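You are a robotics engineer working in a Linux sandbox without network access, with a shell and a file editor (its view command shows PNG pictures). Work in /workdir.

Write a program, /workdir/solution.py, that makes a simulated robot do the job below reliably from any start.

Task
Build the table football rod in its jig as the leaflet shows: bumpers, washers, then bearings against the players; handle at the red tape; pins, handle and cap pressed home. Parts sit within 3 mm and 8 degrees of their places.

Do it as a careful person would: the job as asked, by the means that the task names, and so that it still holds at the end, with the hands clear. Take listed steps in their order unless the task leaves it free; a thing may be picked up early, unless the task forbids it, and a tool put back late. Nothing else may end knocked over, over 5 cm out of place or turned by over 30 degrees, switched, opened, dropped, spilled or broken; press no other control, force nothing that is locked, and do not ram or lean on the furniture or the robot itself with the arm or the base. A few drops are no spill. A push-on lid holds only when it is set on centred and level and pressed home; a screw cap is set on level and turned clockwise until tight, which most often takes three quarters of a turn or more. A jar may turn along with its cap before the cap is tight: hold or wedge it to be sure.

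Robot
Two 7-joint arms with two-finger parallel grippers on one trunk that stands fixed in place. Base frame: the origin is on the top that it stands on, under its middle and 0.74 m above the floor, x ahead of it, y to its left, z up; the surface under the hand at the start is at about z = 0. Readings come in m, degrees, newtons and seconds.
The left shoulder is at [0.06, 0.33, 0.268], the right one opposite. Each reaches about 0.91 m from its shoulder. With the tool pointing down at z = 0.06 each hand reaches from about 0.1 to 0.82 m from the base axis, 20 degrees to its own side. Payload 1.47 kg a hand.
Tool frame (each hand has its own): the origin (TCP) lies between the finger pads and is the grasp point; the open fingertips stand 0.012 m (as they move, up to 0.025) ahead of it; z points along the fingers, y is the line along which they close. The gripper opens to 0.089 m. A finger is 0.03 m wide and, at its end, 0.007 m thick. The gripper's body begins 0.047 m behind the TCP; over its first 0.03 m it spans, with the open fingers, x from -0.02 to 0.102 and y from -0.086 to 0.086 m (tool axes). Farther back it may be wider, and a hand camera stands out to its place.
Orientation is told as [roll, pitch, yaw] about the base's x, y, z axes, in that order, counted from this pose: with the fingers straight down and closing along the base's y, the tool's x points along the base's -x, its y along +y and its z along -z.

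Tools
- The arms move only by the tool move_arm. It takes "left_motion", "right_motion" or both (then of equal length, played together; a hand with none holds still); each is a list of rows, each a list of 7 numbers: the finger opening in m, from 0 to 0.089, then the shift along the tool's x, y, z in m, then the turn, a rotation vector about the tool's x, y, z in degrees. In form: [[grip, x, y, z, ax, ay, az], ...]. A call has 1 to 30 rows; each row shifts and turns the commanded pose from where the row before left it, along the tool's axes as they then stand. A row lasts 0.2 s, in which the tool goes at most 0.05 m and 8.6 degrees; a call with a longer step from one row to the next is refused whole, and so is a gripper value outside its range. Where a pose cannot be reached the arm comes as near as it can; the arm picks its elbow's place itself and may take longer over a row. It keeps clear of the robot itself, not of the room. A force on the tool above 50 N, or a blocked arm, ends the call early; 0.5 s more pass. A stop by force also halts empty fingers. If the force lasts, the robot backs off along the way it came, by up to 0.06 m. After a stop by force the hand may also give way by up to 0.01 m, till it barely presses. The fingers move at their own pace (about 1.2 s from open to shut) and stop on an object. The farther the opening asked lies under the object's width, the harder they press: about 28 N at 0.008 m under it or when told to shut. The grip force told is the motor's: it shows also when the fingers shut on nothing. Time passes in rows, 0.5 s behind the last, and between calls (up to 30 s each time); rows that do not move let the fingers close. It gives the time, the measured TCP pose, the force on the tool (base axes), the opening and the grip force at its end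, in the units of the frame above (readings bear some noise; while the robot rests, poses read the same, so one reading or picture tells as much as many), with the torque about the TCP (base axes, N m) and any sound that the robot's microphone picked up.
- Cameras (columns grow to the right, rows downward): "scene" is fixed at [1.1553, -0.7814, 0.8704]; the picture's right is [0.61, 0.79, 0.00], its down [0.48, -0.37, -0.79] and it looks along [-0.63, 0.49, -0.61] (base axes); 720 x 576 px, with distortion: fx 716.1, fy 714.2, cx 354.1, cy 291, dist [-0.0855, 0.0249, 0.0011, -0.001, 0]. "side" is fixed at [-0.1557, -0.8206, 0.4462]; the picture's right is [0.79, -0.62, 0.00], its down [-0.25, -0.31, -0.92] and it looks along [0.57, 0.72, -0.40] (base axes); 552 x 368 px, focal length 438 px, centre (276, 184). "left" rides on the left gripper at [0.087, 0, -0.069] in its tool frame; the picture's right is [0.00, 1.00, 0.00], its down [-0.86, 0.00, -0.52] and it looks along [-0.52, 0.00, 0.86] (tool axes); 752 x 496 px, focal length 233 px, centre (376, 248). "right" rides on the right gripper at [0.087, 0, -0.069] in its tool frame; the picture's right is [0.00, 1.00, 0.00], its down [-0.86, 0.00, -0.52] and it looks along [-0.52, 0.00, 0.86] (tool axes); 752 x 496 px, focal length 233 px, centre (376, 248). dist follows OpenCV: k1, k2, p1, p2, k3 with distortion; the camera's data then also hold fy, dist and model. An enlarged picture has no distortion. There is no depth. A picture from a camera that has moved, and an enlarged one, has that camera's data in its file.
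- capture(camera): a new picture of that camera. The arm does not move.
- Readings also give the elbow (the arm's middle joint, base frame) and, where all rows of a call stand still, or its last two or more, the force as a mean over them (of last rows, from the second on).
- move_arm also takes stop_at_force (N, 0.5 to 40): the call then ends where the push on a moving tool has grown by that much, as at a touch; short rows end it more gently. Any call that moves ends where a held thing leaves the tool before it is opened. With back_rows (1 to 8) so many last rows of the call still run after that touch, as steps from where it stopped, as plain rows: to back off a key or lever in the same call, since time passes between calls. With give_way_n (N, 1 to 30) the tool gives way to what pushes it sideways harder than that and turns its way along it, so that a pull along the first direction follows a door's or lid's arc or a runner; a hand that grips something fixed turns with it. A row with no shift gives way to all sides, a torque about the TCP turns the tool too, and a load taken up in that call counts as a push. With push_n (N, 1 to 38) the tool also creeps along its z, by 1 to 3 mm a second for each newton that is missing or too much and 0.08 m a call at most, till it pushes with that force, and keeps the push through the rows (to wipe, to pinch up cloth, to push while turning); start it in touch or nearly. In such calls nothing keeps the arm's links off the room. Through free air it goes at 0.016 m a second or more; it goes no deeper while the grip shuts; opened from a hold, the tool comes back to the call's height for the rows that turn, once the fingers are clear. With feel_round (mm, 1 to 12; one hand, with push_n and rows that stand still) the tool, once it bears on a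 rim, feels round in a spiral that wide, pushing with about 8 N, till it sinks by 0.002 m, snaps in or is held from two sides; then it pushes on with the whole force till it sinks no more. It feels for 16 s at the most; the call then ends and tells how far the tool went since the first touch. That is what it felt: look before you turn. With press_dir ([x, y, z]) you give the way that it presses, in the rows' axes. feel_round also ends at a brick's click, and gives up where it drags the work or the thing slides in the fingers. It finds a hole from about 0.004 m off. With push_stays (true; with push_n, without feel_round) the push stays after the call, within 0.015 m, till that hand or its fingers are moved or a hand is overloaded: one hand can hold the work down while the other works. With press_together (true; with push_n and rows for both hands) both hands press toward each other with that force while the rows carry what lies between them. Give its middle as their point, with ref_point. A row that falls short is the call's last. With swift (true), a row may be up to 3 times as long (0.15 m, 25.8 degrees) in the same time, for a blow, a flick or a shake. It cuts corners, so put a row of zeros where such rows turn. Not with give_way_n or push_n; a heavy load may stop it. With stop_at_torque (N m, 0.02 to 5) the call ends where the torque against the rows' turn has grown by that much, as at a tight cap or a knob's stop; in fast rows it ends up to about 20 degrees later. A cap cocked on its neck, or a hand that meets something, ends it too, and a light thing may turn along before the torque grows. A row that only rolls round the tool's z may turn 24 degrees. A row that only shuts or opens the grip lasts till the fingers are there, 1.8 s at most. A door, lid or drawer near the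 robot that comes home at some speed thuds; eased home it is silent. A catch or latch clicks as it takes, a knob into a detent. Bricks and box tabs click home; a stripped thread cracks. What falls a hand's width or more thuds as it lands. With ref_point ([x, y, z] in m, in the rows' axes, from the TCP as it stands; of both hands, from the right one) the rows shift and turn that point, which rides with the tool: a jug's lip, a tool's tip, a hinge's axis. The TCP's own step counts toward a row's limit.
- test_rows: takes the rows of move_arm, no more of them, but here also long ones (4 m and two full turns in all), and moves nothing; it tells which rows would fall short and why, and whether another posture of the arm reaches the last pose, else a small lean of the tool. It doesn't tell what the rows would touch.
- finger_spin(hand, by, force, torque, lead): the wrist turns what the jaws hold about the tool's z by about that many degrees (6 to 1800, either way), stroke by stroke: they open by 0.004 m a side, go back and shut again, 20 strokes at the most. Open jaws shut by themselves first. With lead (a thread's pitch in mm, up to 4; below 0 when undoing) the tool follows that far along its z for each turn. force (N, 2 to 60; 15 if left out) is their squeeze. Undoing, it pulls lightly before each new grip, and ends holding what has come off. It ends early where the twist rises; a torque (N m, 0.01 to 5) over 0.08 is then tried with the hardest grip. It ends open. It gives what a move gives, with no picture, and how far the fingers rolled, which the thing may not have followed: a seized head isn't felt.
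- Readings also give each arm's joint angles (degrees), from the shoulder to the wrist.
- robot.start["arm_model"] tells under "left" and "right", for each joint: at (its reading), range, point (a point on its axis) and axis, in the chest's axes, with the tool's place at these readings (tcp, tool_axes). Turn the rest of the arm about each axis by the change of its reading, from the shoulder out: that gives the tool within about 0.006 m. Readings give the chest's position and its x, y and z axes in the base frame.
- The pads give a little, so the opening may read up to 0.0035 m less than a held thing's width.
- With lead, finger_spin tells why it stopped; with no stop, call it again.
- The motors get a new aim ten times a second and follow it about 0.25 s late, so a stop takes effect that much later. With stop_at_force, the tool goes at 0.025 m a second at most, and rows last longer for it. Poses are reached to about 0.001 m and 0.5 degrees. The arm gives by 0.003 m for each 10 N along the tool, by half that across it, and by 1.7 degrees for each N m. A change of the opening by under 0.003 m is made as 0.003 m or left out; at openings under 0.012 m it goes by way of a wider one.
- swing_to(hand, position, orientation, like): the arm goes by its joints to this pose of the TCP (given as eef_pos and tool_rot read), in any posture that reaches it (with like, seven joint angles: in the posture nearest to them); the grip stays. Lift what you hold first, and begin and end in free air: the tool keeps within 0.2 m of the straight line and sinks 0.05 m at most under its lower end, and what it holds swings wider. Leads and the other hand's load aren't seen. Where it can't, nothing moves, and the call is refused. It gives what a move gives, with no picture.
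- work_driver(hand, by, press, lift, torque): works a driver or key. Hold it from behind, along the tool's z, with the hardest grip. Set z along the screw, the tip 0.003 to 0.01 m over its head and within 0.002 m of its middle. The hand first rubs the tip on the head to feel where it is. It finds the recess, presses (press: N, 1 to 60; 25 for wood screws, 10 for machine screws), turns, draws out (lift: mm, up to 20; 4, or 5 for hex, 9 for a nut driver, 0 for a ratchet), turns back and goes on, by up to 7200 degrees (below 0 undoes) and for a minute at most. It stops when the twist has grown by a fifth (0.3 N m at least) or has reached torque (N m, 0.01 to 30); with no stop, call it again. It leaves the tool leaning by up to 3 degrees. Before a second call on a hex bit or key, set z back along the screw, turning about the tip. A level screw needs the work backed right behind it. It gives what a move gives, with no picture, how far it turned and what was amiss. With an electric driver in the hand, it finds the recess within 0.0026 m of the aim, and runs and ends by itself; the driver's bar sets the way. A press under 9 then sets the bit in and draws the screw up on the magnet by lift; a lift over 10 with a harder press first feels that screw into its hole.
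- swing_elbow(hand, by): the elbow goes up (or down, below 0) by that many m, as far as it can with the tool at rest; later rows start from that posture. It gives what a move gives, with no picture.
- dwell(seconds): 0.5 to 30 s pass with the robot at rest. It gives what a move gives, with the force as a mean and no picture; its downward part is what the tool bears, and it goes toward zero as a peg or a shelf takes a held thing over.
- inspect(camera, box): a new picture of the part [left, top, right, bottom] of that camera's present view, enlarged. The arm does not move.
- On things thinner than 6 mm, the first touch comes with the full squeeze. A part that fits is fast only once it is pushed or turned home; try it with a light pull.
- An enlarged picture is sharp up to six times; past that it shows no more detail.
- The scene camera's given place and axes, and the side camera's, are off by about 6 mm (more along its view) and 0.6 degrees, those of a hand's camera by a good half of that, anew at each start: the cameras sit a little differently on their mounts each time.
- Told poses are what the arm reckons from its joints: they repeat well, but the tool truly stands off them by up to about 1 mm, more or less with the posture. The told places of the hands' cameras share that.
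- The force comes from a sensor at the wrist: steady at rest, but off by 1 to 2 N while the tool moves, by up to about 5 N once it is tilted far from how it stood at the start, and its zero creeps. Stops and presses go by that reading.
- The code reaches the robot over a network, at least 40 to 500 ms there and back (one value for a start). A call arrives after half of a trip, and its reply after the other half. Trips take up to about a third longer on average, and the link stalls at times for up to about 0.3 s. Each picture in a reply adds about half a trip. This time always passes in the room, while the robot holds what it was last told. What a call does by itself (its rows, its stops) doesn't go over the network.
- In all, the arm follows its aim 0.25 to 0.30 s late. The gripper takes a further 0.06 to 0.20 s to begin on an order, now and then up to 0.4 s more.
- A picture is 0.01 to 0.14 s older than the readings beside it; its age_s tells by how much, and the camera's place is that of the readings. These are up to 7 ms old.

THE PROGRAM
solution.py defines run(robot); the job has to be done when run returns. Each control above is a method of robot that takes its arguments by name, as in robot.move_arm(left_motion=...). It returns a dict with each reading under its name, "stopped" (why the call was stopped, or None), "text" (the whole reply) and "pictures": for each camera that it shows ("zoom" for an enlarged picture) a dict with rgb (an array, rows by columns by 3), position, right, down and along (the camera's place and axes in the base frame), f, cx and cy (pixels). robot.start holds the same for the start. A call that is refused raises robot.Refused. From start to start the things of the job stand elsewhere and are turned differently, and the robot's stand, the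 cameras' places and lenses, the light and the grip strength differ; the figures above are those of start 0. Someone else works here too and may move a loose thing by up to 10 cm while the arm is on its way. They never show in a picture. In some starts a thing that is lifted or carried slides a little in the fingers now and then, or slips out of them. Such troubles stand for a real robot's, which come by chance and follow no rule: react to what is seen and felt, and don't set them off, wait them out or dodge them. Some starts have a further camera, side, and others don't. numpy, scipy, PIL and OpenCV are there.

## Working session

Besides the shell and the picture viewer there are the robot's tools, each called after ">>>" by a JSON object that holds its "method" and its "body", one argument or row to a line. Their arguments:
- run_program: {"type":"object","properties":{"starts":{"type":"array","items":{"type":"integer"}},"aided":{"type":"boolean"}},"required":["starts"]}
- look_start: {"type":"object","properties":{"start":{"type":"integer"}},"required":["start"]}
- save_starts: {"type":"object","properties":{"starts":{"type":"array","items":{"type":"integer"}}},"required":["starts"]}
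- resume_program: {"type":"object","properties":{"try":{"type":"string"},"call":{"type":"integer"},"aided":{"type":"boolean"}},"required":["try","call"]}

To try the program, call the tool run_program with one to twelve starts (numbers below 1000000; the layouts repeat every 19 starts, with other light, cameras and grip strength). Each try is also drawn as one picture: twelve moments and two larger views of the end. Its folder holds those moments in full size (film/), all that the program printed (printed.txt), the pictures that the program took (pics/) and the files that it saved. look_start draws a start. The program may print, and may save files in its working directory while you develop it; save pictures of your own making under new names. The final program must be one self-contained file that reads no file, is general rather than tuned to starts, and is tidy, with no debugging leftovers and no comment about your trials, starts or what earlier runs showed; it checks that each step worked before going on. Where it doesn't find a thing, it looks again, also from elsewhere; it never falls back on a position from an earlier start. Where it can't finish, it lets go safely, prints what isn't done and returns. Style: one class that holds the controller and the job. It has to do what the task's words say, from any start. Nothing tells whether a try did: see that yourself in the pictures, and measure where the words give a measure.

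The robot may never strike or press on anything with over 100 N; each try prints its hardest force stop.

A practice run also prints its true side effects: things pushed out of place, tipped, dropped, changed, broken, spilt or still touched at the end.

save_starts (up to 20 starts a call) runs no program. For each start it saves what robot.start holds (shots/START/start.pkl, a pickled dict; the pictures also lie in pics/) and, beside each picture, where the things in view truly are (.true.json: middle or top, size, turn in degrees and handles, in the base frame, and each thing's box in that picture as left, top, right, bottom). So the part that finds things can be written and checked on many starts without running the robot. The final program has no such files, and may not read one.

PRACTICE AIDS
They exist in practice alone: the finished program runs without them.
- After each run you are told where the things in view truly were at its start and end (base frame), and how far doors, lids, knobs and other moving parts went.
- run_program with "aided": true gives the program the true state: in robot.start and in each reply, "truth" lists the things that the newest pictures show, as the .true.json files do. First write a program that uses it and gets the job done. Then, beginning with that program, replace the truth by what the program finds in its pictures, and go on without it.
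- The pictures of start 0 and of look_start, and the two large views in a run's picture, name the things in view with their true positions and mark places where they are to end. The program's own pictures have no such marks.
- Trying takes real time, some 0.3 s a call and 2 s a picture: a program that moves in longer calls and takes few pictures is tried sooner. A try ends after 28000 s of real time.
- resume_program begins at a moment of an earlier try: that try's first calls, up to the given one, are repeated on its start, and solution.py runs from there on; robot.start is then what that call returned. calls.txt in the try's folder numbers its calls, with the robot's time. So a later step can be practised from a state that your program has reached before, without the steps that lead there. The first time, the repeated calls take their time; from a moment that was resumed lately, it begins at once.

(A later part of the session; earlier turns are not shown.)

```bash
cd /workdir && cat src/f_job.py
```

```text
    # ------------------------------------------------------------------ players, rod and chests

    def station(self, index, height):
        """The pose over one of the jig's three pockets."""
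        return self.all_of("jig")[0].pose @ frame([0.0, STATIONS[index] * MM, height])

    def fitted_at(self, kind, index):
        return min((thing for thing in self.all_of(kind) if thing.fitted),
                   key=lambda thing: np.linalg.norm(spot(thing.pose) - spot(self.station(index, ROD_HEIGHT))))

    def sits(self, hand, thing, goal):
        """Whether a thing that the hand has just let go of is seen to sit at its goal."""
        thing.pose = goal
        if not self.confirm(hand, thing, (2, 2, 0.5, 1.5, 1.5, 2), 0.0045):
            return False
        thing.fitted = not apart(thing.pose, goal, 0.0028, 6.0)
        return thing.fitted

    def fit_player(self, index):
        goal = self.station(index, PLAYER_FLOOR)
        hand, player, _ = self.fetch(self.loose("player"), goal[None])
        self.carry(hand, shifted(goal, Z * HOVER))
        for aside, ahead in PECKS[:5]:
            self.bring(hand, goal @ frame(np.array([-ahead, aside, 9.0]) * MM))
            if 0.0025 < self.feel_down(hand, goal) < 0.007:
                self.play({hand: self.still(hand, 2)}, push_n=6.0, feel_round=3.0, press_dir=(-self.aim[hand][2, :3]).tolist())
            if spot(self.held_pose(hand))[2] < PLAYER_FLOOR + 0.0018:
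                self.release(hand, 0.052)
                return self.sits(hand, player, goal)
            self.shift(hand, Z * 0.006)
            if self.look_in_hand(hand) is None:
                break
        self.shift(hand, Z * HOVER)
        self.put_aside(hand)
        return False

    def groove_line(self, rod):
        """The rod's pose in the players' grooves, with its holes up and over theirs."""
        points = np.array([spot(self.fitted_at("player", index).pose) for index in range(3)])
        along = (points[2] - points[0]) * np.sign((points[2] - points[0]) @ axis(rod.pose, 0))
        return frame([*points.mean(0)[:2], ROD_HEIGHT], turn(Z, heading(along)))

    def make_room(self):
        """Moves loose parts aside that the players or the rod would shut in."""
        movers = [(player, self.station(index, PLAYER_FLOOR)) for index, player in enumerate(self.all_of("player")) if not player.fitted]
        movers += [(self.all_of("rod")[0], self.station(1, ROD_HEIGHT) @ frame(axes=turn(Z, 90.0)))]
        for thing in self.all_of("chest") + self.all_of("pin"):
            if abs(placed(inverse(self.station(1, 0.0)), spot(thing.pose))[0]) < 0.16:
                marks = []
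                for state in (movers, [(mover, mover.pose) for mover, _ in movers]):
                    for mover, pose in state:
                        mover.pose = pose
                    marks.append(self.marks(thing, self.grasps(thing), [thing.pose], 0.005).max(initial=0.0))
                later, now = marks
                if later < min(0.4, 0.8 * now) or max(later, now) < TIGHT:
                    self.fetch([thing], *self.goals(thing.kind, 1), aside=True)
        return True

    def clear_ends(self):
        """Pushes the dish a little aside if its ball stands where the parts have to pass onto the rod."""
        line = inverse(self.groove_line(self.all_of("rod")[0]))

        def intrusion(point):
            along, aside, _ = placed(line, point)
            return min(0.05 - abs(aside), ROD_END + (0.064 if along > 0 else 0.135) - abs(along))

        for dish in self.all_of("dish"):
            if intrusion(spot(dish.pose)) > -0.008:
                for view in self.overlook(spot(dish.pose), 0.19, 0.13):
                    self.measure(view, dish, (4, 4, 0, 0, 0, 8), (0.0, -12.0, 12.0))
            if intrusion(spot(dish.pose)) > 0.0:
                pushes = [turn(Z, yaw) @ axis(dish.pose, 0) * way for yaw in range(0, 360, 90)
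                          for way in np.arange(0.008, 0.037, 0.004)]
                pushes.sort(key=lambda push: 5 * max(intrusion(spot(dish.pose) + push), -0.002) + np.linalg.norm(push))
                for push in pushes:
                    if intrusion(spot(dish.pose) + push) < intrusion(spot(dish.pose)) and self.can_slide(dish, push):
                        plan = self.plan_shove(dish, push)
                        if plan.mark > 0:
                            self.shove(dish, plan)
                            break
        return True

    def rod_grasps(self, rod, goal):
        """A grasp for each hand that suits the rod's place and its goal."""
        options = {}
        for hand in HANDS:
            end, ways = SIDE[hand] * np.sign(axis(rod.pose, 0)[1]), []
            for along, side, roll in product(np.arange(0.06, 0.39, 0.015), (0.0, 180.0), (0.0, -20.0, 20.0)):
                axes = attitude(side, 0.0, roll)
                pose = frame(X * end * along - axes[:, 2] * (tip_reach(0.015) - 0.007), axes)
                room = along - 0.06 * (axes[0, 0] * end < 0)
                ways.append(SimpleNamespace(pose=pose, width=0.015, room=room, demerit=abs(roll) / 150 + abs(room - 0.24)))
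            marks = self.marks(rod, ways, [rod.pose, goal], 0.014)[HANDS.index(hand)].min(0)
            options[hand] = list(zip(marks, ways))
        pairs = [(min(left[0], right[0]) + 0.1 * (left[0] + right[0]), left[1].pose, right[1].pose)
                 for left in options["left"] for right in options["right"] if left[1].room + right[1].room > 0.2]
        mark, *grasps = max(pairs, key=lambda pair: pair[0])
        if mark <= 0:
            raise Trouble("the rod is out of reach")
        return dict(zip(HANDS, grasps))

    def measure_rod(self, rod, points):
        """Corrects the rod's place along its axis and its roll by its tape and holes."""
        views = []
        for point in points:
            for view in self.overlook(point, 0.17, 0.13, yaws=(90.0, 270.0), slants=(15.0, 0.0, 30.0)):
                views.append(view)
                for player in self.all_of("player"):
                    if np.linalg.norm(spot(player.pose) - point) < 0.03:
                        self.measure(view, player, (1.5, 1.5, 0.2, 0.5, 0.5, 1.5), reach=0.003)
        if rod.fitted:
            line = self.groove_line(rod)
            rod.pose = shifted(line, axis(line, 0) * ((spot(rod.pose) - spot(line)) @ axis(line, 0)))
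        results = []
        for roll, slide in product((0.0, -20.0, 20.0), (0.0, -0.004, 0.004)):
            pose = rod.pose @ frame(X * slide, turn(X, roll))
            scenery = self.pieces([rod]) + [(pose, part) for part in DRAWINGS["rod"] if part.solid]
            spread = (3, 0.2, 0.2, 10, 0, 0.05) if rod.fitted else (3, 0.7, 0.2, 10, 0, 0.1)
            results.append(fit(views, "markings", pose, spread, scenery, level_axes(pose)))
        pose, mark = max(results, key=lambda result: result[1])
        if mark > FAIR:
            rod.pose = pose
        return mark > FAIR

    def lay_rod(self):
        rod = self.all_of("rod")[0]
        if not rod.fitted and not self.measure_rod(rod, placed(rod.pose, [X * -0.355, X * -0.17, X * 0.17])):
            self.find_again(rod)
            return False
        goal = self.groove_line(rod)
        grasps = self.rod_grasps(rod, goal)
        for hand in HANDS:
            self.park(hand)
        self.grip_both(0.029)
        for hand in HANDS:
            self.travel(hand, shifted(rod.pose @ grasps[hand], Z * HOVER))
        for hand in HANDS:
            self.settle(hand, shifted(rod.pose @ grasps[hand], Z * 0.02))
            self.shift(hand, -Z * 0.02, step=0.005, stop_at_force=6.0)
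            self.settle(hand, rod.pose @ grasps[hand])
        self.grip_both(0.007)
        self.held = {hand: (rod, grasps[hand]) for hand in HANDS}
        height = ROD_HEIGHT + (0.008 if rod.fitted else 0.034)
        self.shift_both(Z * (height - spot(rod.pose)[2]), step=0.01)
        self.move_all({hand: shifted(goal, Z * (height - ROD_HEIGHT)) @ grasps[hand] for hand in HANDS}, step=0.015)
        self.shift_both(Z * (ROD_HEIGHT + 0.008 - height), step=0.01, rest=2)
        for _ in range(3):
            self.shift_both(np.mean([spot(goal) - spot(self.held_pose(hand)) for hand in HANDS], 0) * [0.6, 0.6, 0.0])
        self.shift_both(-Z * 0.010, step=0.001, rest=1, stop_at_force=3.0)
        self.held = {hand: None for hand in HANDS}
        self.grip_both(0.029)
        self.shift_both(Z * HOVER)
        rod.pose, rod.fitted = goal, True
        if not self.measure_rod(rod, [spot(self.station(index, ROD_HEIGHT)) for index in (2, 1, 0)]):
            return False
        goal = self.groove_line(rod)
        return not apart(rod.pose, goal, 0.0008, 5.0)

    def hole(self, index):
        """The place of the rod's hole at a station, on its axis."""
        rod = self.all_of("rod")[0]
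        if not rod.fitted:
            return spot(self.station(index, ROD_HEIGHT))
        holes = placed(rod.pose, np.outer(STATIONS, X) * MM)
        return holes[np.linalg.norm(holes - spot(self.station(index, ROD_HEIGHT)), axis=1).argmin()]

    def goals(self, kind, index):
        """The poses in which a chest or a pin is held at a station, and the things that it may touch there."""
        if kind == "chest":
            goal = frame([*self.hole(index)[:2], ROD_HEIGHT], self.station(index, 0.0)[:3, :3])
            return goal[None], self.all_of("rod") + self.all_of("player")
        upright = turn(Z, np.arange(0.0, 360.0, 15.0)) @ turn(Y, 90.0)
        return frame([*self.hole(index)[:2], CHEST_TOP + 0.028], upright), ()

    def fit_chest(self, index):
        """The chest comes down on the player's neck, clear of the shorts, and from there slides in between."""
        hand, chest, goal = self.fetch(self.loose("chest"), *self.goals("chest", index))
        self.carry(hand, shifted(goal, Z * HOVER))
        for toward_head in (0.0015, 0.003, 0.0008):
            self.bring(hand, goal @ frame([toward_head, 0.0, 0.014]))
            above = self.feel_down(hand, goal)
            for toward_feet in (0.0002, 0.001, 0.002):
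                if 0.0025 < above < 0.0078:
                    off = spot(goal @ frame(-X * toward_feet)) - spot(self.held_pose(hand))
                    self.shift(hand, off * [1, 1, 0] + Z * 0.0005, rest=1)
                    above = self.feel_down(hand, goal, 4.0)
            if above <= 0.0025:
                self.ease_off(hand)
                self.release(hand, 0.04)
                return self.sits(hand, chest, goal)
            self.shift(hand, Z * 0.006)
        self.shift(hand, Z * HOVER)
        self.put_aside(hand)
        return False

    # ------------------------------------------------------------------ pins

    def set_pin(self, index):
        """Takes a pin and starts it in the holes of a chest and the rod. Returns it, or None if it did not go in."""
        chest = self.fitted_at("chest", index)
        hand, pin, goal = self.fetch(self.loose("pin"), *self.goals("pin", index))
        self.carry(hand, self.held_pose(hand))
        height = CHEST_TOP + DRAWINGS["pin"][1].high[0]
        ahead = unit(axis(goal @ self.held[hand][1], 2) * [1, 1, 0])
        along = axis(self.all_of("rod")[0].pose, 0)

        def depth():
            return height - spot(self.held_pose(hand))[2]

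        for forward, sideways in PECKS[:5]:
            over = frame([*spot(chest.pose)[:2], height + 0.04], goal[:3, :3])
            view = self.carry(hand, over, spot(chest.pose) + Z * 0.014)
            self.measure(view, chest, (1.5, 3, 0.3, 0.5, 0.5, 1.0), reach=0.012)
            touching = frame([*placed(chest.pose, Z * 0.014)[:2], height], goal[:3, :3])
            self.bring(hand, shifted(touching, Z * 0.006 + (ahead * forward + np.cross(Z, ahead) * sideways) * MM))
            self.feel_down(hand, shifted(touching, -Z * 0.012))
            for slide in (0.0, 0.0012, -0.0012, 0.0024, -0.0024):
                if 0.004 < depth() < 0.008:
                    self.shift(hand, Z * 0.002)
                    self.shift(hand, along * (slide + (self.hole(index) - spot(self.held_pose(hand))) @ along), step=0.003)
                    self.feel_down(hand, shifted(touching, -Z * 0.012))
            if depth() >= 0.008:
                self.shift(hand, -Z * (0.018 - depth()), step=0.001, stop_at_force=10.0)
                self.release(hand, 0.024)
                pin.pose = frame(spot(pin.pose), goal[:3, :3])
                return pin
            self.shift(hand, Z * (depth() + 0.02), step=0.005)
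        self.put_aside(hand)
        return None

    def press_pin(self, pin, force):
        """Presses on a pin's head with the shut fingers. Returns the hand, and how proud the pin stays."""
        home = frame([*spot(pin.pose)[:2], CHEST_TOP + 0.004], pin.pose[:3, :3])
        tools = frame(spot(home) + Z * (0.004 + tip_reach(0.0)), np.array([attitude(yaw) for yaw in range(0, 360, 45)]))
        hand, tool, _ = self.handiest([tools, shifted(tools, Z * HOVER)], 0.0, [pin])
        self.park(OTHER[hand])
        self.set_grip(hand, 0.0)
        self.travel(hand, shifted(tool, Z * HOVER))
        self.settle(hand, shifted(tool, Z * (spot(pin.pose)[2] - spot(home)[2] + 0.012)))
        self.move(hand, shifted(tool, Z * 0.003), step=0.002, rest=2, stop_at_force=4.0)
        proud = self.press({hand: tool}, {hand: -Z}, force)[hand]
        pin.pose = shifted(home, Z * proud)
        self.shift(hand, Z * (HOVER - 0.01))
        return hand, proud

    def fit_pin(self, index):
        """Starts a pin, unless one stands in this chest already, and presses it home."""
        standing = [pin for pin in self.all_of("pin") if np.linalg.norm((spot(pin.pose) - self.hole(index))[:2]) < 0.01
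                    and axis(pin.pose, 0)[2] < -0.9]
        pin = standing[0] if standing else self.set_pin(index)
        if pin is None:
            return False
        snaps = self.snaps
        hand, proud = self.press_pin(pin, PRESS)
        self.set_grip(hand, 0.04)
        if proud < -0.003:
            self.find_again(pin)
            return False
        pin.fitted = self.confirm(hand, pin, (2, 2, 0.3, 0, 0, 0), 0.006) and (self.snaps > snaps or proud < 0.0015)
        return pin.fitted

    # ------------------------------------------------------------------ parts that go over the rod's ends

    def on_rod(self, end, distance):
        """The pose on the rod's axis at a distance toward an end, with x inward and z up."""
        rod = self.all_of("rod")[0].pose
        return frame(placed(rod, X * end * distance), turn(Z, heading(-end * axis(rod, 0))))

    def along_rod(self, end, pose):
        return end * placed(inverse(self.all_of("rod")[0].pose), spot(pose))[0]

    def thread(self, kind, end):
        """Takes a part and sets it onto an end of the rod. Returns the part, or None if it did not go on."""
        rod, half = self.all_of("rod")[0], half_length(kind)
        rolls = frame(axes=turn(X, np.append(np.arange(0.0, 360.0, 30.0), [-15.0, 15.0])))
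        if kind not in ONE_WAY:
            rolls = np.concatenate([rolls, rolls @ END_FOR_END])
        before = rod.pose
        hand, thing, goal = self.fetch(self.loose(kind), self.on_rod(end, ROD_END + half + 0.004) @ rolls)
        view = self.carry(hand, shifted(goal, Z * HOVER), placed(rod.pose, X * end * (ROD_END - 0.03)))
        self.measure_end(view, rod)
        goal = rod.pose @ inverse(before) @ goal
        inward = axis(self.on_rod(end, 0.0), 0)
        self.bring(hand, shifted(goal, Z * 0.025 - inward * 0.004))

        def depth():
            return ROD_END + half - self.along_rod(end, self.held_pose(hand))

        for up, aside in PECKS:
            self.bring(hand, shifted(goal, (np.cross(Z, inward) * aside + Z * up) * MM))
            self.shift(hand, inward * 0.016, step=0.001, stop_at_force=6.0)
            if depth() > 0.007:
                break
            self.shift(hand, -inward * (depth() + 0.004), step=0.004)
        entered = depth() > 0.007
        if not entered or self.look_in_hand(hand) is None:
            self.shift(hand, -inward * (depth() + 0.008), step=0.004)
            self.shift(hand, Z * HOVER)
            self.put_aside(hand)
            if not entered and kind in ONE_WAY:
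                thing.pose = thing.pose @ END_FOR_END
            return None
        self.shift(hand, inward * (THREAD[kind] - depth()), step=0.003, stop_at_force=6.0)
        self.release(hand, self.width(hand) + 0.012)
        thing.pose, thing.fitted = self.on_rod(end, self.along_rod(end, thing.pose)), True
        return thing if self.confirm(hand, thing, ON_ROD) else None

    def measure_end(self, view, rod):
        """Corrects the rod's pose, within the play of the pockets, by the bright band on one of its ends."""
        pose, mark = fit([view], "gleam", rod.pose, (0, 0.5, 0, 0, 0, 0.25), self.in_the_way(rod), level_axes(rod.pose), 0.004)
        if mark > FAIR:
            rod.pose = pose

    def push_home(self, things, ends, force):
        """Pushes the parts at the rod's two ends onto their seats with the fingers' edges, both at once so that
        the rod stays put. Returns how far short of their seats they stay together."""
        opening, depth = (0.0, 0.014) if force == PRESS else (0.021, 0.009)
        forks = np.array([frame(axes=turn(X, roll)) @ frame(Z * (tip_reach(opening) - depth), attitude(yaw))
                          for roll in (0.0, -10.0, 10.0, -18.0, 18.0) for yaw in (0.0, 180.0)])
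        starts, goals, ways = {}, {}, {}
        for hand, thing in things.items():
            reach = half_length(thing.kind) + FINGER_EDGE
            first, last = self.along_rod(ends[hand], thing.pose) + reach + 0.008, SEATS[thing.kind] + reach
            stages = [self.on_rod(ends[hand], distance) @ forks for distance in np.linspace(first, last + 0.008, 5)]
            starts[hand] = self.handiest(stages, opening, [thing] + self.all_of("rod"), [hand])[1]
            ways[hand] = axis(self.on_rod(ends[hand], 0.0), 0)
            goals[hand] = shifted(starts[hand], ways[hand] * (first - last))
        self.grip_both(opening)
        for hand in sorted(HANDS, key=lambda hand: SIDE[hand] * spot(self.pose(hand))[1]):
            back = -axis(starts[hand], 2)
            self.travel(hand, shifted(starts[hand], back * HOVER))
            self.settle(hand, shifted(starts[hand], back * 0.03))
            self.move(hand, starts[hand], step=0.005, stop_at_force=4.0)
            self.settle(hand, starts[hand])
        self.move_all({hand: shifted(goals[hand], -ways[hand] * 0.004) for hand in HANDS}, step=0.01, rest=2, stop_at_force=5.0)
        short = self.press(goals, ways, force, 2)
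        self.move_all({hand: shifted(self.aim[hand], -axis(goals[hand], 2) * HOVER) for hand in HANDS})
        for hand, thing in things.items():
            thing.pose = self.on_rod(ends[hand], SEATS[thing.kind] + max(short[hand], 0.0))
        return sum(short.values())

    def threaded(self, kind, end):
        return next((thing for thing in self.all_of(kind) if thing.fitted and self.along_rod(end, thing.pose) > 0), None)

    def fit_pair(self, at_tape, opposite):
        """Sets a part onto each end of the rod, unless it is on already, and pushes both home."""
        things, ends = {}, {}
        for kind, end in ((at_tape, -1), (opposite, 1)):
            hand = HANDS[int(end * axis(self.all_of("rod")[0].pose, 0)[1] < 0)]
            things[hand], ends[hand] = self.threaded(kind, end) or self.thread(kind, end), end
            if things[hand] is None:
                return False
        short = self.push_home(things, ends, PRESS if at_tape == "handle" else 4.0)
        self.grip_both(0.05)
        return all([self.confirm(hand, thing, ON_ROD) for hand, thing in things.items()]) and short < 0.0025

    def check_bearings(self):
        """Whether the bearings have stayed against the players. If not, they and the ends are pushed home again."""
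        gap = 0.0
        for end in (-1, 1):
            bearing = self.threaded("bearing", end)
            if not (self.confirm(self.visit(spot(bearing.pose), 0.17), bearing, ON_ROD) or bearing.fitted):
                raise Trouble("a bearing has come off the rod")
            gap += self.along_rod(end, bearing.pose) - SEATS["bearing"]
        if gap > 0.003:
            self.fit_pair("bearing", "bearing")
            self.fit_pair("handle", "cap")
        return gap <= 0.003

    # ------------------------------------------------------------------ the job

    def steps(self):
        """The leaflet's steps: what each is called, its method and the method's arguments."""
        steps = [("room for the players", self.make_room)]
        steps += [(f"player {index + 1}", self.fit_player, index) for index in range(3)]
        steps += [("room at the ends", self.clear_ends), ("room for the rod", self.make_room), ("rod", self.lay_rod)]
        steps += [(f"chest {index + 1}", self.fit_chest, index) for index in range(3)]
        steps += [(f"pin {index + 1}", self.fit_pin, index) for index in range(3)]
        steps += [(kind + "s", self.fit_pair, kind, kind) for kind in ("bumper", "washer", "bearing")]
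        return steps + [("handle and cap", self.fit_pair, "handle", "cap"), ("last look", self.check_bearings)]

    def insist(self, name, step, *arguments):
        """Does a step, and does it again where its check fails, an arm is blocked or its part gets lost."""
        lost = None
        for _ in range(8):
            try:
                if lost or all(self.held.values()):
                    self.let_go()
                if lost:
                    self.find_again(lost)
                lost = None
                for hand in filter(self.held.get, HANDS):
                    self.put_aside(hand)
                if step(*arguments):
                    return
            except Blocked:
                continue
            except Lost as loss:
                lost = loss.args[0]
        raise Trouble(f"{name} did not pass its check")

    def let_go(self):
        """Sets down what the hands hold and lifts them clear."""
        for hand in HANDS:
            if self.held[hand]:
                self.shift(hand, -Z * spot(self.pose(hand))[2], step=0.005, stop_at_force=3.0)
        for hand in HANDS:
            if self.held[hand] or spot(self.pose(hand))[2] < 0.12:
                self.release(hand, min(MAX_OPENING, self.width(hand) + 0.014))

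    def build(self):
        steps = self.steps()
        try:
            self.take_stock()
            while steps:
                self.insist(*steps[0])
                steps.pop(0)
            if self.snaps < PUSH_FITS:
                print(f"All parts are on their seats and pressed, but {self.snaps} of {PUSH_FITS} push fits were heard to snap.")
        except (Trouble, Lost, Blocked, self.robot.Refused) as trouble:
            print(f"Stopped: {trouble}. Not done: " + ", ".join(step[0] for step in steps))
            self.let_go()
        for hand in HANDS:
            with suppress(Blocked, Lost):
                self.park(hand)
```

```bash
cd /workdir && cat src/c_motion.py
```

```text
class Trouble(Exception):
    """The job cannot go on. Its argument says why."""


class Lost(Exception):
    """A thing has left the fingers. Its argument is that thing."""


class Blocked(Exception):
    """An arm did not get to where it was sent."""


class RodBuilder:
    """Drives the robot and does the job. Lengths are in m, angles in degrees, forces in N."""

    def __init__(self, robot):
        self.robot = robot
        self.state = robot.start
        self.arms = robot.start["arm_model"]
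        self.chest = np.array(robot.start["chest position"])
        self.bias = {hand: np.zeros(3) for hand in HANDS}
        self.aim = {hand: self.pose(hand) for hand in HANDS}
        self.opening = {hand: min(MAX_OPENING, self.width(hand)) for hand in HANDS}
        self.shoulder = {hand: self.chest + self.arms[hand]["point"][0] for hand in HANDS}
        self.mount, self.lens = {}, {}
        for hand in HANDS:
            picture = robot.start["pictures"][hand]
            tool = frame(spot(self.pose(hand)), np.array(self.arms[hand]["tool_axes"]).T)
            self.mount[hand] = inverse(tool) @ told_pose(picture)
            self.lens[hand] = picture["f"], np.array([picture["cx"], picture["cy"]]), picture["rgb"].shape[1::-1]
        self.mount_error = {hand: np.eye(4) for hand in HANDS}
        self.things = []
        self.table = None
        self.held = {hand: None for hand in HANDS}
        self.snaps = 0
        self.setbacks = []
        self.walls = [(frame(self.chest * [1, 1, 0]), block("grey", 45, 45, (0, 600)))]
        self.walls += [(frame(self.shoulder[hand] * [1, 1, 0], turn(Z, yaw)), block("white", half, half, (0, top)))
                       for hand in HANDS for yaw in (0.0, 30.0, 60.0) for half, top in ((45, 330), (52, 12))]

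    # ------------------------------------------------------------------ readings

    def read(self, reply):
        self.state = reply
        self.snaps += sum(line.count("snap") for line in reply["text"].splitlines() if line.startswith("heard"))

    def pose(self, hand):
        roll, pitch, yaw = self.state[hand + "_tool_rot"]
        return frame(self.state[hand + "_eef_pos"] - self.bias[hand], attitude(yaw, pitch, roll))

    def joints(self, hand):
        return np.array(self.state[hand + "_joint angles"], float)

    def width(self, hand):
        return self.state[hand + "_grip_width"]

    def force(self, hand):
        return np.array(self.state[hand + "_contact_force"])

    def held_pose(self, hand):
        return self.pose(hand) @ inverse(self.held[hand][1])

    def mind_hold(self):
        """Fingers that reach the opening asked for hold nothing."""
        for hand in HANDS:
            if self.held[hand] and self.width(hand) < self.opening[hand] + 0.0007:
                thing = self.held[hand][0]
                thing.pose, self.held[hand] = self.held_pose(hand), None
                raise Lost(thing)

    # ------------------------------------------------------------------ kinematics and clearance

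    def chain(self, hand, angles):
        """The tool's poses, and each joint's point and axis, for rows of joint angles."""
        arm = self.arms[hand]
        pose = frame(np.tile(self.chest, (len(angles), 1)))
        points, spins = [], []
        for point, spin, change in zip(arm["point"], arm["axis"], (angles - arm["at"]).T):
            points.append(placed(pose, [point])[:, 0])
            spins.append(pose[:, :3, :3] @ unit(spin))
            swing = turn(spin, change)
            pose = pose @ frame(point - swing @ point, swing)
        tool = Rotation.from_matrix(np.array(arm["tool_axes"]).T).as_matrix()
        return pose @ frame(arm["tcp"], tool), np.stack(points, 1), np.stack(spins, 1)

    def postures(self, hand, poses, seeds=None):
        """Joint angles with the elbow up for tool poses, and the degrees left to the nearest stop."""
        if seeds is None:
            seeds = np.tile([0.0, 0.0, 0.0, 125.0, 0.0, 55.0, 0.0], (len(poses), 1))
            wrist = spot(poses) - 0.2 * axis(poses, 2) - self.shoulder[hand]
            seeds[:, 0] = heading(wrist) * self.arms[hand]["axis"][0][2]
            tool, _, spins = self.chain(hand, seeds)
            across = np.einsum("ni,ni->n", np.cross(axis(tool, 1), axis(poses, 1)), spins[:, 6])
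            seeds[:, 6] = np.degrees(np.arctan2(across, np.einsum("ni,ni->n", axis(tool, 1), axis(poses, 1))))
        angles = np.array(seeds, float)
        low, high = np.array(self.arms[hand]["range"]).T
        for _ in range(30):
            tool, points, spins = self.chain(hand, angles)
            tilt = Rotation.from_matrix(poses[:, :3, :3] @ tool[:, :3, :3].swapaxes(1, 2)).as_rotvec()
            error = np.hstack([spot(poses) - spot(tool), 0.3 * tilt])
            lever = np.concatenate([np.cross(spins, spot(tool)[:, None] - points), 0.3 * spins], 2)
            solver = lever @ np.linalg.inv(lever.swapaxes(1, 2) @ lever + 1e-4 * np.eye(6))
            wish = np.radians(angles) * [0, 0, -0.5, 0, 0, 0, 0]
            rest = error - np.einsum("nji,nj->ni", lever, wish)
            step = wish + np.einsum("nji,ni->nj", solver, rest)
            angles += np.degrees(step / np.maximum(1.0, np.abs(step).max(1, keepdims=True) / 0.4))
            angles[:, 6] = wrap(angles[:, 6])
            angles[:, :6] = np.clip(angles[:, :6], low[:6], high[:6])
        spare = np.minimum(angles - low, high - angles)
        spare[:, 3] = np.minimum(spare[:, 3], angles[:, 3] - 25.0)
        return angles, np.where(np.linalg.norm(error, axis=1) < 0.002, spare.min(1), -90.0)

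    def pieces(self, skip=()):
        """The pieces of all known things that no hand holds, each with its thing's pose."""
        skip = [thing.name for thing in skip] + [held[0].name for held in self.held.values() if held]
        return [(thing.pose, part) for thing in self.things if thing.name not in skip for part in DRAWINGS[thing.kind]]

    def clearance(self, clouds, room, skip=(), enough=0.03):
        """How much more than its room each cloud of points keeps from the things in the room."""
        least = np.full(len(clouds), enough)
        reach = enough + np.max(room)
        low, high = clouds.min(1) - reach, clouds.max(1) + reach
        for pose, part in self.walls + self.pieces(skip):
            middle, half = placed(pose, part.middle), np.abs(pose[:3, :3]) @ (part.high - part.middle)
            near = ((middle + half > low) & (middle - half < high)).all(1)
            if part.solid and near.any():
                local = (clouds[near] - spot(pose)) @ pose[:3, :3]
                outside = np.maximum(part.low - local, local - part.high)
                distance = np.sqrt((np.maximum(outside, 0.0) ** 2).sum(2)) + np.minimum(outside.max(2), 0.0)
                if part.radius:
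                    distance = np.maximum(distance, np.linalg.norm((local - part.middle)[..., 1:], axis=2) - part.radius)
                elif len(part.planes) == 5:
                    distance = np.maximum(distance, (local @ part.planes[:, :3].T + part.planes[:, 3]).max(2))
                least[near] = np.minimum(least[near], (distance - room).min(1))
        return least

    def arm_clearance(self, hand, angles, opening, skip=(), load=()):
        """The same for the forearm, the hand and points that the hand carries, with the table and the parked arm."""
        tool, points, spins = self.chain(hand, angles)
        local, room = hand_cloud(opening)
        local = np.concatenate([local, np.reshape(load, (-1, 3))])
        room = np.concatenate([room, np.zeros(len(load))])
        elbow, wrist, flange = points[:, 3], points[:, 5], spot(tool) - 0.24 * axis(tool, 2)
        links = [elbow + (wrist - elbow) * share for share in np.linspace(0.3, 1.0, 7)]
        links += [flange, flange + 0.05 * axis(tool, 2), flange + 0.09 * axis(tool, 2)]
        clouds = np.concatenate([placed(tool, local), np.stack(links, 1)], 1)
        room = np.concatenate([room, np.full(len(links), 0.058)])
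        over_table = (clouds[:, :, 2] - room)[:, room > 0].min(1)
        aside = clouds - self.shoulder[OTHER[hand]]
        aside -= np.maximum(aside[..., 2:], 0.0) * [-0.3, SIDE[hand] * 0.67, 0.0]
        from_other = (np.linalg.norm(aside[..., :2], axis=2) - room).min(1) - ARM_ROOM
        return np.min([self.clearance(clouds, room, skip), over_table, np.maximum(from_other, from_other / 30)], 0)

    def rate(self, hand, poses, opening, skip=(), ample=0.006, slanted=False):
        """Marks tool poses from 1 (roomy and well in reach) to below 0 (not possible), with the way to them,
        which is straight down or else along the fingers."""
        angles, spare = self.postures(hand, poses)
        marks = np.minimum((spare - 4.0) / 14.0, 1.0)
        able = marks > 0
        if able.any():
            free, (cloud, room) = self.arm_clearance(hand, angles[able], opening, skip), hand_cloud(opening)
            for rise in DESCENT:
                left = poses[able][free > 0]
                clouds = placed(left @ frame(-Z * rise) if slanted else shifted(left, Z * rise), cloud)
                free[free > 0] = np.minimum(free[free > 0], self.clearance(clouds, room, skip, ample))
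            free = np.minimum(free / ample, 1.0)
            marks[able] = np.minimum(marks[able], free) * 0.8 + 0.1 * (marks[able] + free) * (free > 0)
        for pose, share in (setback[1:] for setback in self.setbacks if setback[0] == hand):
            alike = (np.linalg.norm((spot(poses) - spot(pose)) * [1, 1, 0.4], axis=1) < 0.035) & (
                (poses[:, :3, :3] * pose[:3, :3]).sum((1, 2)) > 2.9)
            marks[alike & (marks > 0)] *= share
        return marks

    # ------------------------------------------------------------------ moves

    def rows(self, hand, goal, step, least=1):
        """Rows that lead from the present aim to a pose along a straight line."""
        change = inverse(self.aim[hand]) @ goal
        spin = Rotation.from_matrix(change[:3, :3]).as_rotvec(degrees=True)
        count = int(np.ceil(max(least, np.linalg.norm(spot(change)) / step, np.linalg.norm(spin) / 8.0)))
        shifts = Rotation.from_rotvec(-np.outer(np.arange(count) / count, spin), degrees=True).apply(spot(change)) / count
        return [[self.opening[hand], *map(float, shift), *map(float, spin / count)] for shift in shifts]

    def still(self, hand, count=1):
        return [[self.opening[hand]] + [0.0] * 6] * count

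    def play(self, motions, **options):
        """Plays the rows of one or both hands. Returns False if they did not run to their end."""
        length = max(len(rows) for rows in motions.values())
        motions = {hand: rows + self.still(hand, length - len(rows)) for hand, rows in motions.items()}
        for start in range(0, length, 30):
            part = {hand: rows[start:start + 30] for hand, rows in motions.items()}
            self.read(self.robot.move_arm(**{hand + "_motion": rows for hand, rows in part.items()}, **options))
            cut = bool(self.state["stopped"]) or "out of reach" in self.state["text"]
            missed = []
            for hand, rows in part.items():
                before = after = self.aim[hand]
                for row in rows:
                    after = after @ twist([*row[1:4], *np.radians(row[4:])])
                way = spot(after) - spot(before)
                if f"{hand} hand out of reach" in self.state["text"] and apart(after, self.pose(hand), 0.003, 3.0):
                    missed.append((hand, after, 0.0))
                if cut and "on the row's line" in self.state["text"] and np.linalg.norm(way) > 1e-6:
                    after = shifted(before, unit(way) * ((spot(self.pose(hand)) - spot(before)) @ unit(way)))
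                elif cut or "push_n" in options or "give_way_n" in options:
                    after = self.pose(hand)
                slack = 0.004 + 3 * GIVE * np.linalg.norm(self.force(hand))
                self.aim[hand] = after if np.linalg.norm(spot(after) - spot(self.pose(hand))) < slack else self.pose(hand)
            self.mind_hold()
            if missed:
                self.setbacks += missed
                raise Blocked("a pose is out of reach")
            if cut:
                return False
        return True

    def move_all(self, poses, step=0.02, rest=0, **options):
        """Moves one hand or both to their poses, so that they arrive together."""
        count = max(len(self.rows(hand, pose, step)) for hand, pose in poses.items())
        return self.play({hand: self.rows(hand, pose, step, count) + self.still(hand, rest) for hand, pose in poses.items()},
                         **options)

    def move(self, hand, pose, step=0.04, **options):
        return self.move_all({hand: pose}, step, **options)

    def shift(self, hand, offset, **options):
        return self.move(hand, shifted(self.aim[hand], offset), **options)

    def shift_both(self, offset, **options):
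        return self.move_all({hand: shifted(self.aim[hand], offset) for hand in HANDS}, **options)

    def press(self, goals, ways, force, snaps=1):
        """Pushes tools on along their ways in short steps, in line with their goals and keeping pace with each
        other, till all bear the force or so many snaps are heard. Eases off, and returns how short they stayed."""
        zero, snaps = {hand: self.force(hand) for hand in goals}, self.snaps + snaps
        for _ in range(50):
            errors = {hand: spot(goal) - spot(self.pose(hand)) for hand, goal in goals.items()}
            short = {hand: errors[hand] @ ways[hand] for hand in goals}
            felt = {hand: self.force(hand) - zero[hand] for hand in goals}
            least = min(-felt[hand] @ ways[hand] for hand in goals)
            if least > force - 1.0 or self.snaps >= snaps or np.mean(list(short.values())) < -0.006:
                break
            steps = {hand: 0.75 * GIVE * (ways[hand] * min(force + 1.0, least + 5.0) + felt[hand])
                     + 0.5 * (errors[hand] - ways[hand] * short[hand]) for hand in goals}
            if not self.move_all({hand: shifted(self.aim[hand], steps[hand]) for hand in goals}):
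                break
        self.move_all({hand: shifted(self.pose(hand), -ways[hand] * 0.003) for hand in goals}, step=0.0005)
        self.move_all({hand: shifted(self.aim[hand], -ways[hand] * 0.007) for hand in goals}, step=0.004)
        return short

    def settle(self, hand, pose, within=0.0005):
        """Moves to a pose and takes out what the joints' friction leaves of the way."""
        self.move(hand, pose, step=0.02, rest=1)
        for _ in range(6):
            error = spot(pose) - spot(self.pose(hand))
            if np.linalg.norm(error) < within or np.linalg.norm(error) > 0.004:
                break
            self.shift(hand, error * 0.5)

    def set_grip(self, hand, opening):
        self.opening[hand] = float(np.clip(opening, 0.0, MAX_OPENING))
        self.play({hand: self.still(hand)})

    def grip_both(self, opening):
        self.opening = {hand: opening for hand in HANDS}
        self.play({hand: self.still(hand) for hand in HANDS})

    def swing(self, hand, pose, angles):
        roll, pitch, yaw = Rotation.from_matrix(pose[:3, :3] @ np.diag([-1.0, 1.0, -1.0])).as_euler("xyz", degrees=True)
        try:
            self.read(self.robot.swing_to(hand=hand, position=(spot(pose) + self.bias[hand]).tolist(),
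                                          orientation=[roll, pitch, yaw], like=angles.tolist()))
        except self.robot.Refused:
            return self.move(hand, pose)
        self.aim[hand] = self.pose(hand) if self.state["stopped"] else pose
        self.mind_hold()
        return not self.state["stopped"]

    def glide(self, hand, pose, angles):
        """A slow hop, so that a load that slips out is not flung away. A posture that strays is set right after it."""
        setbacks = self.setbacks[:]
        try:
            if not self.move(hand, pose, step=0.018):
                return False
        except Blocked:
            self.setbacks = setbacks
            return self.swing(hand, pose, angles)
        return np.abs(self.joints(hand) - angles).max() < 15.0 or self.swing(hand, pose, angles)

    def route(self, hand, goal):
        """Postures that lead to a goal posture with the arm and its load clear of the room."""
        ends = np.array([self.joints(hand), goal])
        poses = self.chain(hand, ends)[0]
        load = ()
        if self.held[hand]:
            thing, grasp = self.held[hand]
            load = placed(inverse(grasp), np.concatenate([lattice(part.low, part.high, 0.03)
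                                                          for part in DRAWINGS[thing.kind] if part.solid]))
        wanted = min(0.02, self.arm_clearance(hand, ends, self.opening[hand], load=load).min() - 0.002)
        best = -np.inf, None
        for rise, hub, share in DETOURS:
            stops = list(ends)
            if rise:
                raised, spare = self.postures(hand, shifted(poses, Z * rise), ends)
                stops[1:1] = list(raised[spare > 0])
            if hub:
                middle = (ends[0] + share * (ends[1] - ends[0]))[None]
                pose = self.chain(hand, middle)[0]
                outward = (spot(pose)[0] - self.shoulder[hand]) * [1, 1, 0]
                pose[0, :3, 3] += unit(outward) * (np.clip(np.linalg.norm(outward), 0.27, 0.42) - np.linalg.norm(outward))
                pose[0, 2, 3] = max(hub, spot(poses)[:, 2].mean())
                middle, spare = self.postures(hand, pose, middle)
                stops[len(stops) // 2:len(stops) // 2] = list(middle[spare > 0])
            way = np.concatenate([np.linspace(a, b, 3 + int(np.abs(b - a).max() / 4)) for a, b in zip(stops, stops[1:])])
            free = self.arm_clearance(hand, way, self.opening[hand], load=load).min()
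            if free > best[0]:
                best = free, stops
            if free >= wanted:
                break
        if best[0] < min(wanted, 0.0) - 0.003:
            raise Blocked("no way is free")
        return best[1]

    def travel(self, hand, pose):
        """Goes through free air to a pose, by the joints, in hops that stay near a checked path."""
        hop, span = (self.glide, LOADED_HOP) if self.held[hand] else (self.swing, FREE_HOP)
        try:
            stops, hops = self.route(hand, self.postures(hand, pose[None])[0][0]), []
            for first, last in zip(stops, stops[1:]):
                count = int(np.ceil(np.max(np.abs(last - first) / span)))
                hops += list(np.linspace(first, last, max(count, 1) + 1)[1:])
            for angles, via in zip(hops, [*self.chain(hand, np.array(hops))[0][:-1], pose]):
                if not hop(hand, via, angles):
                    raise Blocked("an arm was stopped on its way")
        except Blocked:
            self.setbacks.append((hand, pose, 0.0))
            raise
        self.play({hand: self.still(hand)})

    def park(self, hand):
        pose = frame(self.shoulder[hand] * [1, 1, 0] + [0.12, SIDE[hand] * 0.27, 0.27], attitude(180 + SIDE[hand] * 60))
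        if apart(self.pose(hand), pose, 0.02, 10.0):
            self.travel(hand, pose)

    # ------------------------------------------------------------------ cameras

    def camera(self, hand, pose=None):
        """The whole view that the hand's camera has with the tool at a pose, without a picture."""
        f, centre, size = self.lens[hand]
        pose = self.pose(hand) if pose is None else pose
        return SimpleNamespace(f=f, centre=centre - 0.5, size=np.array(size, float),
                               pose=pose @ self.mount[hand] @ self.mount_error[hand])

    def enlarge(self, hand, box):
        picture = self.robot.inspect(camera=hand, box=[int(round(edge)) for edge in box])["pictures"]["zoom"]
        pose = shifted(told_pose(picture) @ self.mount_error[hand], -self.bias[hand])
        return make_view(picture, pose, [(self.pose(hand), part) for part in finger_pieces(self.width(hand))], hand)

    def snap(self, hand, point, span):
        """An enlarged picture of a region, span wide, round a point."""
        camera = self.camera(hand)
        depth = max((point - spot(camera.pose)) @ axis(camera.pose, 2), 0.03)
        half = np.minimum(max(40.0, camera.f * span / depth / 2), camera.size / 2)
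        middle = np.clip(project(camera, point), half, camera.size - half)
        return self.enlarge(hand, [*(middle - half), *(middle + half)])

    def viewpoint(self, hand, point, distance, yaw, slant=0.0):
        """Tool poses whose camera sees a point from this far, slant degrees off the plumb line."""
        axes = attitude(yaw, 12.0 - slant)
        line = axes @ turn(Y, -12.0) @ Z
        return frame(point - line * distance - axes @ spot(self.mount[hand]), axes)

    def visit(self, point, distance, yaws=YAWS, slants=SLANTS, unlike=()):
        """Brings the camera of the hand that suits best over a point, away from where some views were taken; from
        other sides or from farther off only where it must. Returns that hand, or None."""
        stands = [(distance, yaw, slant, 0.1 * rank) for rank, slant in enumerate(slants) for yaw in yaws]
        stands += [(distance + more, yaw, slant, 0.6 + 2.0 * more + slant / 300)
                   for more, slant, yaw in product((0.0, 0.07), SLANTS, YAWS)]
        options = []
        for hand in HANDS:
            poses = np.array([self.viewpoint(hand, point, *stand[:3]) for stand in stands])
            effort = np.abs(self.postures(hand, poses)[0] - self.joints(hand)).max(1) / 1000
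            for view in unlike:
                effort += 2.0 * np.exp(-(np.linalg.norm(spot(poses @ self.mount[hand]) - spot(view.pose), axis=1) / 0.1) ** 2)
            marks = self.rate(hand, poses, self.opening[hand], ample=0.02)
            options += [(mark - cost - stand[3], hand, pose)
                        for mark, cost, stand, pose in zip(marks, effort, stands, poses) if mark > 0]
        if not options:
            return None
        _, hand, pose = max(options, key=lambda option: option[0])
        self.park(OTHER[hand])
        try:
            self.travel(hand, pose)
        except Blocked:
            return self.visit(point, distance, yaws, slants, unlike)
        return hand
```

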